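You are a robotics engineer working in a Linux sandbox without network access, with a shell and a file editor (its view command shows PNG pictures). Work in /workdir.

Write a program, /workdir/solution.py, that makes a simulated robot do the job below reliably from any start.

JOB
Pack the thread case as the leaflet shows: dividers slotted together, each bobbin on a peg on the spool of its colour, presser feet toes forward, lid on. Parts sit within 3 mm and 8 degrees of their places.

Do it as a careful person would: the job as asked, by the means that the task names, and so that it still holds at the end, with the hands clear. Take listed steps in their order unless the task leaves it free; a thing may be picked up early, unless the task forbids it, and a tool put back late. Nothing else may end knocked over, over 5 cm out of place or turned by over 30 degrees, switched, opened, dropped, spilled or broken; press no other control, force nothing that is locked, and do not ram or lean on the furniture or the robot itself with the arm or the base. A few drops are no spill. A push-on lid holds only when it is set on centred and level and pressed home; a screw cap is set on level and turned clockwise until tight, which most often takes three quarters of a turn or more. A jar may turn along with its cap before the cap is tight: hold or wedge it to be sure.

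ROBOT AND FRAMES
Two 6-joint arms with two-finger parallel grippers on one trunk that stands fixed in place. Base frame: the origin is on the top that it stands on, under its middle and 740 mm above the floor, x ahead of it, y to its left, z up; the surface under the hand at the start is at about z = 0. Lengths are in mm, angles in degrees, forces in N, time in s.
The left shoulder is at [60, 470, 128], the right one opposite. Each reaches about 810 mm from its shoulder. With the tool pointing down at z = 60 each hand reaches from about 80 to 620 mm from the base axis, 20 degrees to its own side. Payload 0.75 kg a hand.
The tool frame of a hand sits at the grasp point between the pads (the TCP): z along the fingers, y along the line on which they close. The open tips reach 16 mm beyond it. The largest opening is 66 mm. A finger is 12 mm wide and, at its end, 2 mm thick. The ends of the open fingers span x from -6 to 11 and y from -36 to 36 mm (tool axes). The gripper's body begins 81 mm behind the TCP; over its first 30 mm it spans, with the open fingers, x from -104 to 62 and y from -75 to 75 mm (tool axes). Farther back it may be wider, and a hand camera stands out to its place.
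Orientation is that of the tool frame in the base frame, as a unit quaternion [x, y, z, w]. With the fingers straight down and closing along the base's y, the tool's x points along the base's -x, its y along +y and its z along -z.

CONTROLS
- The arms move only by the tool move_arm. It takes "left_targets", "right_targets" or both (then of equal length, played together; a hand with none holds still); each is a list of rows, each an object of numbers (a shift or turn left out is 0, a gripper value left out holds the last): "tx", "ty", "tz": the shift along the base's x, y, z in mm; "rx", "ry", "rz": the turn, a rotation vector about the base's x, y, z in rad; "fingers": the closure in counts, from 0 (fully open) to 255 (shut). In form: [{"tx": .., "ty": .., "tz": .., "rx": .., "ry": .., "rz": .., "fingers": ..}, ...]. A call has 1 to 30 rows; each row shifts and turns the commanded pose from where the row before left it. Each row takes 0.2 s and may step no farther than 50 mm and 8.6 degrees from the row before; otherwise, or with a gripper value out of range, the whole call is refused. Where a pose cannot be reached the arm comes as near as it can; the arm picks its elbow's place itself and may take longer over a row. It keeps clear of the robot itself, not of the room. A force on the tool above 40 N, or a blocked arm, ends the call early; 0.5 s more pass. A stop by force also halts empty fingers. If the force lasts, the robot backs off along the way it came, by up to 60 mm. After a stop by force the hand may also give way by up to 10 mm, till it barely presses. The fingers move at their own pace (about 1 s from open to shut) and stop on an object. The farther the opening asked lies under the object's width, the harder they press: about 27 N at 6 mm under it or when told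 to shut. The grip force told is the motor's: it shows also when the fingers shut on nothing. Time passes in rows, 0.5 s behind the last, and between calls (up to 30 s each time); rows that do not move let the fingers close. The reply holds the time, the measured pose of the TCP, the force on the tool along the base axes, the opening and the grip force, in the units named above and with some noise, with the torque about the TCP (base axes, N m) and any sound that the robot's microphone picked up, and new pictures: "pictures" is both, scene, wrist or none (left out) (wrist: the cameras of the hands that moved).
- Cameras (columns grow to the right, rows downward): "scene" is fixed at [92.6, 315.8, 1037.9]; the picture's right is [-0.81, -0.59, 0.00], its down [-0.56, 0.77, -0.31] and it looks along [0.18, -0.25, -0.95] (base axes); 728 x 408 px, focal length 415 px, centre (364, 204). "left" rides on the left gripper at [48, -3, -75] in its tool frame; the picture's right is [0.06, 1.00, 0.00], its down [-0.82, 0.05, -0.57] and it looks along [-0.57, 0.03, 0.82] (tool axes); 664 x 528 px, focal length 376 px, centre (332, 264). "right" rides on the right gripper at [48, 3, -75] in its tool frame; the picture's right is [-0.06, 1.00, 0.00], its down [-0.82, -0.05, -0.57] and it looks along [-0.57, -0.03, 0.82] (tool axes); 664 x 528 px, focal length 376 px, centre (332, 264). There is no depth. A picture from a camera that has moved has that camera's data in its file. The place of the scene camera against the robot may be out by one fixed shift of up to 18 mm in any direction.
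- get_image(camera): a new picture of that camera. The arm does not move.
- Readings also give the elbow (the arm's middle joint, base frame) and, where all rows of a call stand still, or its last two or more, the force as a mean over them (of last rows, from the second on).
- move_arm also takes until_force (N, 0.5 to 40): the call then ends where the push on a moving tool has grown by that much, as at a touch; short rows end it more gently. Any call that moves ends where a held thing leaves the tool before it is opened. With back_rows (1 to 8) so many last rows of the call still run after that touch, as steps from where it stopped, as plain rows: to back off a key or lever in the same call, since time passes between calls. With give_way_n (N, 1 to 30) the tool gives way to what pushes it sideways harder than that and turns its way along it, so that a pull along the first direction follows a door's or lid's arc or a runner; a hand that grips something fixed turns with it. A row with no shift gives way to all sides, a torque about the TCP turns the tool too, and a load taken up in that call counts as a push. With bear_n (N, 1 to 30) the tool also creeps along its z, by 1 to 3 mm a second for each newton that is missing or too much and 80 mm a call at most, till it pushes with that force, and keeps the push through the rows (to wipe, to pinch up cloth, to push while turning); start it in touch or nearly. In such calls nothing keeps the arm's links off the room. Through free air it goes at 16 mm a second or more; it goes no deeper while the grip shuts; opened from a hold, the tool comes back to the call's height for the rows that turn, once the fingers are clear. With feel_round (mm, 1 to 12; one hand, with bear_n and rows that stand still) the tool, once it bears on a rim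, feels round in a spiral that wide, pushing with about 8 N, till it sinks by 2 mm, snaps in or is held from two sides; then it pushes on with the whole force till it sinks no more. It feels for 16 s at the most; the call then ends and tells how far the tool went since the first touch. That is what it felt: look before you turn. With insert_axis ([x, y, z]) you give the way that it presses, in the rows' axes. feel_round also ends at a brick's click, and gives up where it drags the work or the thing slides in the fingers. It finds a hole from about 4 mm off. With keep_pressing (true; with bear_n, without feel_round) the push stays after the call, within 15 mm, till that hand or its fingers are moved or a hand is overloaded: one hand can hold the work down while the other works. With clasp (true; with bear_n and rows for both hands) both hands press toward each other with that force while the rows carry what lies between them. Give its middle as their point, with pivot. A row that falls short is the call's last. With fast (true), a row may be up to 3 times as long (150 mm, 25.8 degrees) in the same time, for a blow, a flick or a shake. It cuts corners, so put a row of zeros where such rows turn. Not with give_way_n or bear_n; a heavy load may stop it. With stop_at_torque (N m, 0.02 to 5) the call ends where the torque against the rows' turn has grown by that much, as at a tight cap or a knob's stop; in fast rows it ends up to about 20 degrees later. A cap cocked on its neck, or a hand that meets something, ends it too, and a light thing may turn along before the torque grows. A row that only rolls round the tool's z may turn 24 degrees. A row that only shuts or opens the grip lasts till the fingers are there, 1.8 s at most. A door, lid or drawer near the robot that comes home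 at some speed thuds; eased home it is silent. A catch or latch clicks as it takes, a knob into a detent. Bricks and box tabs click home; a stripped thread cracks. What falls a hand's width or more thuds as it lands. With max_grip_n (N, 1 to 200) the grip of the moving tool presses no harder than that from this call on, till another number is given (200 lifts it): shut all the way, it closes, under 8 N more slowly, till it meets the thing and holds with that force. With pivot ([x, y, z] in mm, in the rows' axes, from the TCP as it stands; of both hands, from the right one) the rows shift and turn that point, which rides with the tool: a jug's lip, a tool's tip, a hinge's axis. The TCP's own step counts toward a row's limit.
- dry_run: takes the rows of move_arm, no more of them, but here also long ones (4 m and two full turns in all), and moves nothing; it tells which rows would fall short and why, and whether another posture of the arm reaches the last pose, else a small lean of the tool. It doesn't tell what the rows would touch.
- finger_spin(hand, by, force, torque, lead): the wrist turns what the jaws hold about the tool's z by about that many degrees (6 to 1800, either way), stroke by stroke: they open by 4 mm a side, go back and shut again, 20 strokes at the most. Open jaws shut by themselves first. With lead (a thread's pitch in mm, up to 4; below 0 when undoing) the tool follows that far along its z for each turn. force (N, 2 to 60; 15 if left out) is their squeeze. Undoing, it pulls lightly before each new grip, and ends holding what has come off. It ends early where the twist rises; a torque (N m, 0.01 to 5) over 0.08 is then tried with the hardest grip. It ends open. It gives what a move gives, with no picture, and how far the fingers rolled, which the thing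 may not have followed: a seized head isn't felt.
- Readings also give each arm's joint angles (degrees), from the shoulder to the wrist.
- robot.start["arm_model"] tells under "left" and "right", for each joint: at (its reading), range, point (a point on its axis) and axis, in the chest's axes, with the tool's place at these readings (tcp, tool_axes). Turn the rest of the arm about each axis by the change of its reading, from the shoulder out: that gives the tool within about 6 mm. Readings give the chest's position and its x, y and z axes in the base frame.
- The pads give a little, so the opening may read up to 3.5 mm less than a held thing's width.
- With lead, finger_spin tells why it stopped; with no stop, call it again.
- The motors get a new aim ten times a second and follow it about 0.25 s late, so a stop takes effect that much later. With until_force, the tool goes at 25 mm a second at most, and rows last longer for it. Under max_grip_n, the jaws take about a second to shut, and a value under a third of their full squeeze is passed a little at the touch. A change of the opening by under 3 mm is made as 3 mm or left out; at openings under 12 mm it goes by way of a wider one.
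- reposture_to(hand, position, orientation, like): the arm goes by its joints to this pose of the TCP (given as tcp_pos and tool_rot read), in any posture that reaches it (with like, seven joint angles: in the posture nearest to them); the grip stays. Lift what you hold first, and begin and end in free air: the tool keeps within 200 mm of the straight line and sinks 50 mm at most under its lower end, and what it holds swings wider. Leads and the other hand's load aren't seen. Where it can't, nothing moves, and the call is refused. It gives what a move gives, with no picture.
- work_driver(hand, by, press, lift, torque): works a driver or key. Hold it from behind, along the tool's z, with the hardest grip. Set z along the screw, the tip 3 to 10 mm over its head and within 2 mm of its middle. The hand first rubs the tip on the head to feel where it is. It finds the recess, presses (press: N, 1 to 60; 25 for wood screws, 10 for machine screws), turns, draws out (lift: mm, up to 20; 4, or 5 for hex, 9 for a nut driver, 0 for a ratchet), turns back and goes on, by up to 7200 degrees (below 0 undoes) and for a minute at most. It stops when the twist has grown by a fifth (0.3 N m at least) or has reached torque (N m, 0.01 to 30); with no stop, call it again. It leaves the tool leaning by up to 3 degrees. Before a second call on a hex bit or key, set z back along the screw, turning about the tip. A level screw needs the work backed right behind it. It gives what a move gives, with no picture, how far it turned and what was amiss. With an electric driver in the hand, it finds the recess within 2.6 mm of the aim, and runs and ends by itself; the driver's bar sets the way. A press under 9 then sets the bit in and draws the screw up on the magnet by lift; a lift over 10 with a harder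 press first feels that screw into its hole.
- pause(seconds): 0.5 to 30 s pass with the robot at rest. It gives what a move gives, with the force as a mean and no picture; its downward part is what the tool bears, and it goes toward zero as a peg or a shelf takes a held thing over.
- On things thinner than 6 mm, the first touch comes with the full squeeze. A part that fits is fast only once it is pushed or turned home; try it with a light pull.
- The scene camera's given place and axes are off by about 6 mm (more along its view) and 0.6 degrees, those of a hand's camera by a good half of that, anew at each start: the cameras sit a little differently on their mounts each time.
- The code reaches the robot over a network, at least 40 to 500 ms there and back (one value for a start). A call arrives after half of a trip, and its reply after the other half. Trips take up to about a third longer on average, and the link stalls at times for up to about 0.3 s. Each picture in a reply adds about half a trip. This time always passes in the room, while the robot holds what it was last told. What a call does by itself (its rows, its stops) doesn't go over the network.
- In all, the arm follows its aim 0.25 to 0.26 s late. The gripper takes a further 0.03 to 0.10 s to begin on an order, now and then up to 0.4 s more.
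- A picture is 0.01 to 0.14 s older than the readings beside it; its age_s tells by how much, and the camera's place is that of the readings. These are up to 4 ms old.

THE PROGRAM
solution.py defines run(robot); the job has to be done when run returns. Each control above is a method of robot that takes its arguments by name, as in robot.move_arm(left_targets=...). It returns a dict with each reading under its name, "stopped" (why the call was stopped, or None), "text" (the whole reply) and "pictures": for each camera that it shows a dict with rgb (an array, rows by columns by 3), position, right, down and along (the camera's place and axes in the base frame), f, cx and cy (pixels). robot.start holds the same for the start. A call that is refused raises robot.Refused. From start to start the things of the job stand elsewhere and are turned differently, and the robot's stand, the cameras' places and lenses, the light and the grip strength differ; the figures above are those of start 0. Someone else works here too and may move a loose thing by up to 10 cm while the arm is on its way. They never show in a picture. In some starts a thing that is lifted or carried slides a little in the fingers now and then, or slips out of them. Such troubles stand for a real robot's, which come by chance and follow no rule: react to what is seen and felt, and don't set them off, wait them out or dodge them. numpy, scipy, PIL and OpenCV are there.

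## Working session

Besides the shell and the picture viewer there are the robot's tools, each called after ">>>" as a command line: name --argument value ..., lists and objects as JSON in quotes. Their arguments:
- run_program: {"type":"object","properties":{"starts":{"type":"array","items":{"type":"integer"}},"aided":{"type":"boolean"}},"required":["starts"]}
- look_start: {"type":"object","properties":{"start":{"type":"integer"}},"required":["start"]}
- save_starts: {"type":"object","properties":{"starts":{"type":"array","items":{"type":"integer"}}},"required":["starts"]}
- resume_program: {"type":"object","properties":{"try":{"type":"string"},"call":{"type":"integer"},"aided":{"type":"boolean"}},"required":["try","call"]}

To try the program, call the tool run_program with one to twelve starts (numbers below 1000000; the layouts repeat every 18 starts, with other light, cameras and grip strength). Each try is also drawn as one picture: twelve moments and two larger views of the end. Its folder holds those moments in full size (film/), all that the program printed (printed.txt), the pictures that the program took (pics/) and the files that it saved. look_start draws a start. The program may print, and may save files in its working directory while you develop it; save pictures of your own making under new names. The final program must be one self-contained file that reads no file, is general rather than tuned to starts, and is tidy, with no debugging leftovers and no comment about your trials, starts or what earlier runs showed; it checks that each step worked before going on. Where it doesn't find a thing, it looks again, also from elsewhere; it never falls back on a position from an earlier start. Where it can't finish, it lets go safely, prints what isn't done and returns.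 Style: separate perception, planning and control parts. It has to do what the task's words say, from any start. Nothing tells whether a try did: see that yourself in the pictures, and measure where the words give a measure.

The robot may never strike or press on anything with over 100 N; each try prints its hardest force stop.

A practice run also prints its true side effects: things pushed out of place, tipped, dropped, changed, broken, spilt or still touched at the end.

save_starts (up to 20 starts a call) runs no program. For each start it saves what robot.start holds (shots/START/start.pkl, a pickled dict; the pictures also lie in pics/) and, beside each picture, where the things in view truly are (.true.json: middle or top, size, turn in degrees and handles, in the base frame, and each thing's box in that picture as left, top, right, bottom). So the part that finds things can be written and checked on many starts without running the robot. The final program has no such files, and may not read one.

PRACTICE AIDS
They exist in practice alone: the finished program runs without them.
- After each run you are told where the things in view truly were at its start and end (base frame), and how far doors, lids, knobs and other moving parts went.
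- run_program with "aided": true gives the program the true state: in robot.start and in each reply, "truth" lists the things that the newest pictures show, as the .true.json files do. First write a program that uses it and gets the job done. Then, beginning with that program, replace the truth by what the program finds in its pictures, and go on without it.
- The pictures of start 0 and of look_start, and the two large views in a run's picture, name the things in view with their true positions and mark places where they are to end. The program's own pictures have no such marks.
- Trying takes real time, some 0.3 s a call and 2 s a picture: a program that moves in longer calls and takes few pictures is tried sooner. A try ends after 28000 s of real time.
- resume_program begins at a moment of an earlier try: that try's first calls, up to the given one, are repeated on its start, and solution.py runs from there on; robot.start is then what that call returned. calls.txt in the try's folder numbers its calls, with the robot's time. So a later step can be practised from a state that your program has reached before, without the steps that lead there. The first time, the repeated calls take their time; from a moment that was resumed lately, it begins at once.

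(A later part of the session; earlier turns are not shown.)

>>> run_program --starts '[108,107,116,109,110,112,119,120,122]' --aided true

```text
start 108: the program ran to its end; ended at 566 s after 229 calls; force stops 0; side effects: none; picture: runs/024_start108/film.png
truly, at the start (base frame, mm): thread case middle [347.0, 40.0, 15.0], turned -92.0 degrees; long divider middle [446.0, 374.0, 22.0], turned -88.0 degrees; short divider middle [366.0, 372.0, 22.0], turned -88.0 degrees; short divider middle [406.0, 373.0, 22.0], turned -88.0 degrees; red spool middle [432.0, 192.0, 29.0], turned 88.0 degrees; bobbin peg middle [243.0, 43.0, 19.0], turned -1.0 degrees; red bobbin middle [299.0, 281.0, 30.0], turned -78.0 degrees; teal spool middle [328.0, 201.0, 29.0], turned -170.0 degrees; bobbin peg middle [313.0, -210.0, 19.0], turned 67.0 degrees; teal bobbin middle [275.0, 395.0, 30.0], turned -78.0 degrees; purple spool middle [117.0, 176.0, 29.0], turned -143.0 degrees; bobbin peg middle [241.0, 211.0, 19.0], turned -79.0 degrees; purple bobbin middle [287.0, 338.0, 30.0], turned -78.0 degrees; foot block middle [298.0, -285.0, 19.0], turned -78.0 degrees; gold presser foot middle [455.0, -80.0, 19.0], turned 175.0 degrees; white presser foot middle [181.0, -178.0, 19.0], turned 65.0 degrees
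truly, at the end (base frame, mm): thread case middle [345.0, 39.0, 15.0], turned -92.0 degrees; long divider middle [346.0, 39.0, 18.0], turned 88.0 degrees; short divider middle [153.0, 282.0, 12.0], turned 0.0 degrees; short divider middle [402.0, 373.0, 22.0], turned -88.0 degrees; red spool middle [432.0, 192.0, 29.0], turned 88.0 degrees; bobbin peg middle [243.0, 43.0, 19.0], turned -1.0 degrees; red bobbin middle [299.0, 281.0, 30.0], turned -78.0 degrees; teal spool middle [328.0, 201.0, 29.0], turned -170.0 degrees; bobbin peg middle [313.0, -210.0, 19.0], turned 67.0 degrees; teal bobbin middle [275.0, 395.0, 30.0], turned -78.0 degrees; purple spool middle [117.0, 176.0, 29.0], turned -143.0 degrees; bobbin peg middle [241.0, 211.0, 19.0], turned -79.0 degrees; purple bobbin middle [287.0, 338.0, 30.0], turned -78.0 degrees; foot block middle [298.0, -285.0, 19.0], turned -78.0 degrees; gold presser foot middle [455.0, -80.0, 19.0], turned 175.0 degrees; white presser foot middle [181.0, -178.0, 19.0], turned 65.0 degrees
45 the long divider does not go home
81 the short divider does not go home
98 the short divider does not go home
112 the short divider does not go home
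130 the short divider does not go home
143 the short divider does not go home
163 the short divider does not go home
172 the short divider does not go home
190 the short divider does not go home
200 the short divider does not go home
218 the short divider does not go home
220 the short divider could not be put in its place
229 Not in place: short divider, short divider, red spool, teal spool, purple spool, peg, peg, peg, red bobbin, teal bobbin, purple bobbin, foot block, oil bottle, pin tin, gold foot, white foot, black foot, lid
229 pics 67 cpu 134 real 1155 MB 228

start 107: the program ran to its end; ended at 1052 s after 386 calls; force stops 0; side effects: none; picture: runs/024_start107/film.png
truly, at the start (base frame, mm): thread case middle [263.0, 13.0, 15.0], turned 90.0 degrees; long divider middle [428.0, 296.0, 22.0], turned -102.0 degrees; short divider middle [350.0, 313.0, 22.0], turned -102.0 degrees; short divider middle [389.0, 305.0, 22.0], turned -102.0 degrees; red spool middle [158.0, 253.0, 29.0], turned 4.0 degrees; bobbin peg middle [63.0, 145.0, 19.0], turned -8.0 degrees; red bobbin middle [259.0, 211.0, 30.0], turned -76.0 degrees; teal spool middle [318.0, 454.0, 29.0], turned 59.0 degrees; bobbin peg middle [285.0, -137.0, 19.0], turned -73.0 degrees; teal bobbin middle [232.0, 324.0, 30.0], turned -76.0 degrees; purple spool middle [564.0, 311.0, 29.0], turned 135.0 degrees; bobbin peg middle [456.0, 144.0, 19.0], turned 36.0 degrees; purple bobbin middle [246.0, 267.0, 30.0], turned -76.0 degrees; foot block middle [76.0, -310.0, 19.0], turned 69.0 degrees; gold presser foot middle [148.0, -112.0, 19.0], turned -135.0 degrees; white presser foot middle [288.0, -251.0, 19.0], turned -110.0 degrees
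truly, at the end (base frame, mm): thread case middle [264.0, 13.0, 15.0], turned 90.0 degrees; long divider middle [264.0, 13.0, 18.0], turned -90.0 degrees; short divider middle [263.0, -21.0, 18.0], turned -180.0 degrees; short divider middle [263.0, 47.0, 18.0], turned -180.0 degrees; red spool middle [232.0, -54.0, 35.0], turned 80.0 degrees; red bobbin middle [232.0, -54.0, 79.0], turned 0.0 degrees; teal spool middle [232.0, 13.0, 35.0], turned 0.0 degrees; teal bobbin middle [233.0, 13.0, 79.0], turned -104.0 degrees; purple spool middle [233.0, 80.0, 35.0], turned 91.0 degrees; purple bobbin middle [233.0, 81.0, 79.0], turned -89.0 degrees; foot block middle [293.0, 14.0, 25.0], turned 90.0 degrees; gold presser foot middle [294.0, -5.0, 53.0], turned 90.0 degrees; white presser foot middle [293.0, 15.0, 53.0], turned 90.0 degrees; black presser foot middle [294.0, 33.0, 53.0], turned 91.0 degrees; oil bottle middle [295.0, -54.0, 45.0], turned -12.0 degrees; pin tin middle [295.0, 80.0, 29.0], turned -44.0 degrees
386 The thread case is packed.
386 pics 144 cpu 317 real 2076 MB 230

start 116: the program ran to its end; ended at 1818 s after 421 calls; force stops 6, the hardest at 64 N; side effects: none; picture: runs/024_start116/film.png
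truly, at the start (base frame, mm): thread case middle [293.0, -7.0, 15.0], turned -93.0 degrees; long divider middle [463.0, 302.0, 22.0], turned -99.0 degrees; short divider middle [384.0, 314.0, 22.0], turned -99.0 degrees; short divider middle [423.0, 308.0, 22.0], turned -99.0 degrees; red spool middle [402.0, 166.0, 29.0], turned 99.0 degrees; bobbin peg middle [416.0, 73.0, 29.0], turned -85.0 degrees; red bobbin middle [230.0, 203.0, 30.0], turned -108.0 degrees; teal spool middle [150.0, -72.0, 29.0], turned -88.0 degrees; bobbin peg middle [398.0, -100.0, 19.0], turned 28.0 degrees; teal bobbin middle [266.0, 313.0, 30.0], turned -108.0 degrees; purple spool middle [271.0, 390.0, 29.0], turned 109.0 degrees; bobbin peg middle [132.0, 5.0, 19.0], turned -84.0 degrees; purple bobbin middle [248.0, 258.0, 30.0], turned -108.0 degrees; foot block middle [58.0, -313.0, 19.0], turned -101.0 degrees; gold presser foot middle [239.0, -172.0, 19.0], turned 122.0 degrees; white presser foot middle [207.0, -246.0, 19.0], turned -164.0 degrees
truly, at the end (base frame, mm): thread case middle [294.0, -6.0, 15.0], turned -94.0 degrees; long divider middle [294.0, -6.0, 18.0], turned -94.0 degrees; short divider middle [292.0, -41.0, 18.0], turned -4.0 degrees; short divider middle [296.0, 27.0, 18.0], turned 176.0 degrees; red spool middle [330.0, 58.0, 35.0], turned 80.0 degrees; bobbin peg middle [416.0, 73.0, 29.0], turned -85.0 degrees; red bobbin middle [230.0, 203.0, 30.0], turned -108.0 degrees; teal spool middle [324.0, -9.0, 35.0], turned -122.0 degrees; bobbin peg middle [433.0, -117.0, 11.0], turned 46.0 degrees; teal bobbin middle [266.0, 313.0, 30.0], turned -108.0 degrees; purple spool middle [320.0, -76.0, 35.0], turned 135.0 degrees; bobbin peg middle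 [132.0, 5.0, 19.0], turned -84.0 degrees; purple bobbin middle [248.0, 258.0, 30.0], turned -108.0 degrees; foot block middle [58.0, -313.0, 19.0], turned -101.0 degrees; gold presser foot middle [239.0, -172.0, 19.0], turned 122.0 degrees; white presser foot middle [207.0, -246.0, 19.0], turned -164.0 degrees
162 the peg is not where it was
189 the peg is not to be found
213 the peg is not to be found
237 the peg is not to be found
260 the peg is not to be found
286 the peg is not to be found
310 the peg is not to be found
337 the peg is not to be found
366 the peg is not to be found
391 the peg is not to be found
420 the peg is not to be found
420 the peg could not be put in its place
421 Not in place: peg, peg, peg, red bobbin, teal bobbin, purple bobbin, foot block, oil bottle, pin tin, gold foot, white foot, black foot, lid
421 pics 256 cpu 936 real 3048 MB 234

start 109: the program ran to its end; ended at 1040 s after 505 calls; force stops 0; side effects: none; picture: runs/024_start109/film.png
truly, at the start (base frame, mm): thread case middle [210.0, -29.0, 15.0], turned 2.0 degrees; long divider middle [518.0, 230.0, 22.0], turned -90.0 degrees; short divider middle [438.0, 230.0, 22.0], turned -90.0 degrees; short divider middle [478.0, 230.0, 22.0], turned -90.0 degrees; red spool middle [432.0, 358.0, 29.0], turned -46.0 degrees; bobbin peg middle [380.0, 136.0, 19.0], turned -13.0 degrees; red bobbin middle [150.0, 103.0, 30.0], turned -100.0 degrees; teal spool middle [419.0, 57.0, 29.0], turned 124.0 degrees; bobbin peg middle [275.0, -253.0, 19.0], turned 5.0 degrees; teal bobbin middle [170.0, 218.0, 30.0], turned -100.0 degrees; purple spool middle [325.0, 194.0, 29.0], turned 161.0 degrees; bobbin peg middle [498.0, 102.0, 19.0], turned -11.0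 degrees; purple bobbin middle [160.0, 160.0, 30.0], turned -100.0 degrees; foot block middle [341.0, -227.0, 19.0], turned 176.0 degrees; gold presser foot middle [199.0, -253.0, 19.0], turned 107.0 degrees; black presser foot middle [406.0, -51.0, 19.0], turned 0.0 degrees
truly, at the end (base frame, mm): thread case middle [211.0, -27.0, 15.0], turned 2.0 degrees; long divider middle [211.0, -26.0, 18.0], turned -178.0 degrees; short divider middle [177.0, -28.0, 18.0], turned 92.0 degrees; short divider middle [244.0, -25.0, 18.0], turned 92.0 degrees; red spool middle [142.0, 1.0, 35.0], turned -103.0 degrees; red bobbin middle [142.0, 1.0, 79.0], turned -148.0 degrees; teal spool middle [210.0, 5.0, 35.0], turned 124.0 degrees; teal bobbin middle [209.0, 5.0, 79.0], turned -103.0 degrees; purple spool middle [276.0, 8.0, 35.0], turned 148.0 degrees; purple bobbin middle [276.0, 7.0, 79.0], turned -87.0 degrees; foot block middle [212.0, -55.0, 25.0], turned 3.0 degrees; gold presser foot middle [193.0, -56.0, 53.0], turned 3.0 degrees; white presser foot middle [213.0, -55.0, 53.0], turned 3.0 degrees; black presser foot middle [231.0, -54.0, 53.0], turned 4.0 degrees; oil bottle middle [145.0, -61.0, 45.0], turned 107.0 degrees; pin tin middle [278.0, -55.0, 29.0], turned 38.0 degrees
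105 the left arm stopped: stopped in row 12 (left hand): the held thing left the tool; the commanded pose is now the measured one
174 the peg does not go home
435 the black foot does not go home
505 The thread case is packed.
505 pics 150 cpu 293 real 2155 MB 223

start 110: the program ran to its end; ended at 1191 s after 510 calls; force stops 0; side effects: none; picture: runs/024_start110/film.png
truly, at the start (base frame, mm): thread case middle [290.0, -8.0, 15.0], turned -93.0 degrees; long divider middle [423.0, 295.0, 22.0], turned -105.0 degrees; short divider middle [346.0, 316.0, 22.0], turned -105.0 degrees; short divider middle [384.0, 306.0, 22.0], turned -105.0 degrees; red spool middle [359.0, 161.0, 29.0], turned -87.0 degrees; bobbin peg middle [434.0, -113.0, 19.0], turned -127.0 degrees; red bobbin middle [267.0, 207.0, 30.0], turned -84.0 degrees; teal spool middle [220.0, 409.0, 29.0], turned -134.0 degrees; bobbin peg middle [404.0, -26.0, 19.0], turned 154.0 degrees; teal bobbin middle [254.0, 322.0, 30.0], turned -84.0 degrees; purple spool middle [170.0, 101.0, 29.0], turned 105.0 degrees; bobbin peg middle [282.0, 143.0, 19.0], turned -136.0 degrees; purple bobbin middle [261.0, 264.0, 30.0], turned -84.0 degrees; foot block middle [260.0, -347.0, 19.0], turned 163.0 degrees; gold presser foot middle [141.0, -230.0, 19.0], turned 15.0 degrees; white presser foot middle [349.0, -407.0, 19.0], turned 180.0 degrees
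truly, at the end (base frame, mm): thread case middle [294.0, -6.0, 15.0], turned -93.0 degrees; long divider middle [294.0, -6.0, 18.0], turned -93.0 degrees; short divider middle [296.0, 28.0, 18.0], turned 177.0 degrees; red spool middle [328.0, 60.0, 35.0], turned -105.0 degrees; bobbin peg middle [327.0, -7.0, 67.0], turned -142.0 degrees; red bobbin middle [328.0, 60.0, 79.0], turned -93.0 degrees; teal spool middle [326.0, -7.0, 35.0], turned -91.0 degrees; bobbin peg middle [322.0, -74.0, 67.0], turned 166.0 degrees; teal bobbin middle [326.0, -7.0, 79.0], turned -92.0 degrees; purple spool middle [322.0, -74.0, 35.0], turned 87.0 degrees; bobbin peg middle [328.0, 60.0, 67.0], turned 176.0 degrees; purple bobbin middle [322.0, -74.0, 79.0], turned -77.0 degrees; foot block middle [266.0, -4.0, 25.0], turned 86.0 degrees; gold presser foot middle [267.0, 15.0, 53.0], turned -93.0 degrees; white presser foot middle [266.0, -3.0, 53.0], turned -94.0 degrees; black presser foot middle [264.0, -23.0, 53.0], turned -94.0 degrees
43 the long divider does not go home
61 the long divider does not go home
76 the long divider does not go home
204 the peg is not where it was
211 the peg is not where it was
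268 the peg does not go home
510 The thread case is packed.
510 pics 164 cpu 313 real 2389 MB 230

start 112: the program ran to its end; ended at 1026 s after 440 calls; force stops 0; side effects: none; picture: runs/024_start112/film.png
truly, at the start (base frame, mm): thread case middle [240.0, -12.0, 15.0], turned -8.0 degrees; long divider middle [446.0, 199.0, 22.0], turned -97.0 degrees; short divider middle [366.0, 209.0, 22.0], turned -97.0 degrees; short divider middle [406.0, 204.0, 22.0], turned -97.0 degrees; red spool middle [191.0, 367.0, 29.0], turned 121.0 degrees; bobbin peg middle [344.0, -202.0, 19.0], turned -120.0 degrees; red bobbin middle [257.0, 161.0, 30.0], turned -101.0 degrees; teal spool middle [347.0, -141.0, 29.0], turned 11.0 degrees; bobbin peg middle [401.0, -4.0, 19.0], turned 40.0 degrees; teal bobbin middle [279.0, 274.0, 30.0], turned -101.0 degrees; purple spool middle [184.0, 164.0, 29.0], turned -175.0 degrees; bobbin peg middle [168.0, -144.0, 19.0], turned -151.0 degrees; purple bobbin middle [268.0, 218.0, 30.0], turned -101.0 degrees; foot block middle [257.0, -287.0, 19.0], turned -76.0 degrees; gold presser foot middle [393.0, -85.0, 19.0], turned -126.0 degrees; white presser foot middle [83.0, -169.0, 19.0], turned -147.0 degrees
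truly, at the end (base frame, mm): thread case middle [242.0, -14.0, 15.0], turned -9.0 degrees; long divider middle [242.0, -14.0, 18.0], turned 171.0 degrees; short divider middle [209.0, -9.0, 18.0], turned 81.0 degrees; short divider middle [275.0, -19.0, 18.0], turned -98.0 degrees; red spool middle [181.0, 26.0, 35.0], turned 84.0 degrees; red bobbin middle [181.0, 26.0, 79.0], turned -113.0 degrees; teal spool middle [247.0, 16.0, 35.0], turned 32.0 degrees; teal bobbin middle [247.0, 17.0, 79.0], turned -128.0 degrees; purple spool middle [312.0, 7.0, 35.0], turned -172.0 degrees; purple bobbin middle [313.0, 7.0, 79.0], turned -114.0 degrees; foot block middle [238.0, -42.0, 25.0], turned -8.0 degrees; gold presser foot middle [220.0, -39.0, 53.0], turned -9.0 degrees; white presser foot middle [238.0, -42.0, 53.0], turned -8.0 degrees; black presser foot middle [256.0, -45.0, 53.0], turned -8.0 degrees; oil bottle middle [170.0, -36.0, 45.0], turned -99.0 degrees; pin tin middle [303.0, -56.0, 29.0], turned 39.0 degrees
178 the peg does not go home
386 the right arm stopped: stopped in row 5 (right hand): the held thing left the tool; the commanded pose is now the measured one
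440 The thread case is packed.
440 pics 152 cpu 315 real 2119 MB 225

start 119: the program ran to its end; ended at 1007 s after 462 calls; force stops 0; side effects: none; picture: runs/024_start119/film.png
truly, at the start (base frame, mm): thread case middle [235.0, -126.0, 15.0], turned -7.0 degrees; long divider middle [436.0, 226.0, 22.0], turned -96.0 degrees; short divider middle [356.0, 234.0, 22.0], turned -96.0 degrees; short divider middle [396.0, 230.0, 22.0], turned -96.0 degrees; red spool middle [444.0, 379.0, 29.0], turned -137.0 degrees; bobbin peg middle [266.0, 249.0, 19.0], turned -168.0 degrees; red bobbin middle [203.0, 143.0, 30.0], turned -72.0 degrees; teal spool middle [211.0, 15.0, 29.0], turned -171.0 degrees; bobbin peg middle [297.0, 44.0, 19.0], turned 119.0 degrees; teal bobbin middle [168.0, 253.0, 30.0], turned -72.0 degrees; purple spool middle [362.0, 28.0, 29.0], turned -30.0 degrees; bobbin peg middle [427.0, 67.0, 19.0], turned 137.0 degrees; purple bobbin middle [185.0, 198.0, 30.0], turned -72.0 degrees; foot block middle [229.0, -343.0, 19.0], turned 98.0 degrees; gold presser foot middle [200.0, -443.0, 19.0], turned 113.0 degrees; white presser foot middle [127.0, -270.0, 19.0], turned 106.0 degrees
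truly, at the end (base frame, mm): thread case middle [233.0, -126.0, 15.0], turned -6.0 degrees; long divider middle [233.0, -126.0, 18.0], turned -6.0 degrees; short divider middle [199.0, -122.0, 18.0], turned 83.0 degrees; short divider middle [267.0, -130.0, 18.0], turned 84.0 degrees; red spool middle [170.0, -87.0, 35.0], turned -129.0 degrees; red bobbin middle [171.0, -86.0, 79.0], turned -3.0 degrees; teal spool middle [237.0, -94.0, 35.0], turned 137.0 degrees; teal bobbin middle [236.0, -94.0, 79.0], turned -67.0 degrees; purple spool middle [303.0, -102.0, 35.0], turned -37.0 degrees; purple bobbin middle [303.0, -102.0, 79.0], turned 42.0 degrees; foot block middle [230.0, -153.0, 25.0], turned 173.0 degrees; gold presser foot middle [212.0, -150.0, 53.0], turned -7.0 degrees; white presser foot middle [230.0, -153.0, 53.0], turned -7.0 degrees; black presser foot middle [249.0, -155.0, 53.0], turned -8.0 degrees; oil bottle middle [163.0, -149.0, 45.0], turned -134.0 degrees; pin tin middle [296.0, -164.0, 29.0], turned -145.0 degrees
44 the long divider does not go home
185 the peg does not go home
237 the peg does not go home
462 The thread case is packed.
462 pics 149 cpu 255 real 2001 MB 226

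start 120: the program ran to its end; ended at 1144 s after 474 calls; force stops 0; side effects: none; picture: runs/024_start120/film.png
truly, at the start (base frame, mm): thread case middle [357.0, -47.0, 15.0], turned -78.0 degrees; long divider middle [496.0, 272.0, 22.0], turned -102.0 degrees; short divider middle [418.0, 289.0, 22.0], turned -102.0 degrees; short divider middle [457.0, 280.0, 22.0], turned -102.0 degrees; red spool middle [239.0, 248.0, 29.0], turned -14.0 degrees; bobbin peg middle [477.0, -198.0, 19.0], turned -80.0 degrees; red bobbin middle [136.0, 124.0, 30.0], turned -93.0 degrees; teal spool middle [215.0, -68.0, 29.0], turned 21.0 degrees; bobbin peg middle [289.0, 107.0, 19.0], turned -169.0 degrees; teal bobbin middle [142.0, 240.0, 30.0], turned -93.0 degrees; purple spool middle [273.0, 328.0, 29.0], turned 80.0 degrees; bobbin peg middle [425.0, -228.0, 19.0], turned 149.0 degrees; purple bobbin middle [139.0, 182.0, 30.0], turned -93.0 degrees; foot block middle [184.0, -351.0, 19.0], turned -11.0 degrees; white presser foot middle [146.0, -28.0, 19.0], turned 5.0 degrees; black presser foot middle [298.0, -213.0, 19.0], turned 37.0 degrees
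truly, at the end (base frame, mm): thread case middle [359.0, -49.0, 15.0], turned -78.0 degrees; long divider middle [359.0, -49.0, 18.0], turned 102.0 degrees; short divider middle [353.0, -16.0, 18.0], turned -168.0 degrees; short divider middle [366.0, -83.0, 18.0], turned -168.0 degrees; red spool middle [376.0, 23.0, 35.0], turned 87.0 degrees; red bobbin middle [377.0, 23.0, 79.0], turned -78.0 degrees; teal spool middle [390.0, -44.0, 35.0], turned 77.0 degrees; teal bobbin middle [391.0, -44.0, 79.0], turned 27.0 degrees; purple spool middle [403.0, -109.0, 35.0], turned -63.0 degrees; purple bobbin middle [403.0, -110.0, 79.0], turned -109.0 degrees; foot block middle [331.0, -55.0, 25.0], turned 102.0 degrees; gold presser foot middle [327.0, -37.0, 53.0], turned -78.0 degrees; white presser foot middle [331.0, -55.0, 53.0], turned -78.0 degrees; black presser foot middle [335.0, -74.0, 53.0], turned -78.0 degrees; oil bottle middle [317.0, 11.0, 45.0], turned -60.0 degrees; pin tin middle [343.0, -122.0, 29.0], turned -137.0 degrees
163 the purple spool is not where it was
369 the pin tin does not go home
474 The thread case is packed.
474 pics 159 cpu 279 real 2208 MB 231

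start 122: the program ran to its end; ended at 1299 s after 518 calls; force stops 0; side effects: none; picture: runs/024_start122/film.png
truly, at the start (base frame, mm): thread case middle [264.0, 16.0, 15.0], turned 2.0 degrees; long divider middle [517.0, 321.0, 22.0], turned -91.0 degrees; short divider middle [437.0, 322.0, 22.0], turned -91.0 degrees; short divider middle [477.0, 322.0, 22.0], turned -91.0 degrees; red spool middle [312.0, 505.0, 29.0], turned -23.0 degrees; bobbin peg middle [67.0, 131.0, 19.0], turned 69.0 degrees; red bobbin middle [346.0, 247.0, 30.0], turned -76.0 degrees; teal spool middle [460.0, 158.0, 29.0], turned -144.0 degrees; bobbin peg middle [413.0, 64.0, 10.0], turned 83.0 degrees; teal bobbin middle [318.0, 360.0, 30.0], turned -76.0 degrees; purple spool middle [402.0, 495.0, 29.0], turned 50.0 degrees; bobbin peg middle [195.0, 143.0, 19.0], turned 151.0 degrees; purple bobbin middle [332.0, 303.0, 30.0], turned -76.0 degrees; gold presser foot middle [154.0, -378.0, 19.0], turned -91.0 degrees; white presser foot middle [167.0, -243.0, 19.0], turned -47.0 degrees; black presser foot middle [233.0, -124.0, 19.0], turned -88.0 degrees
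truly, at the end (base frame, mm): thread case middle [265.0, 15.0, 15.0], turned 3.0 degrees; long divider middle [265.0, 16.0, 18.0], turned -177.0 degrees; short divider middle [299.0, 18.0, 18.0], turned 93.0 degrees; short divider middle [231.0, 14.0, 18.0], turned 93.0 degrees; red spool middle [197.0, 43.0, 35.0], turned -110.0 degrees; red bobbin middle [198.0, 43.0, 79.0], turned -101.0 degrees; teal spool middle [264.0, 46.0, 35.0], turned -172.0 degrees; teal bobbin middle [264.0, 46.0, 79.0], turned -116.0 degrees; purple spool middle [330.0, 51.0, 35.0], turned -7.0 degrees; purple bobbin middle [330.0, 50.0, 79.0], turned -102.0 degrees; foot block middle [267.0, -12.0, 25.0], turned -177.0 degrees; gold presser foot middle [248.0, -14.0, 53.0], turned 3.0 degrees; white presser foot middle [267.0, -12.0, 53.0], turned 3.0 degrees; black presser foot middle [286.0, -11.0, 53.0], turned 3.0 degrees; oil bottle middle [199.0, -18.0, 45.0], turned -43.0 degrees; pin tin middle [334.0, -13.0, 29.0], turned 2.0 degrees
188 the peg is not where it was
518 The thread case is packed.
518 pics 193 cpu 334 real 2642 MB 229
```

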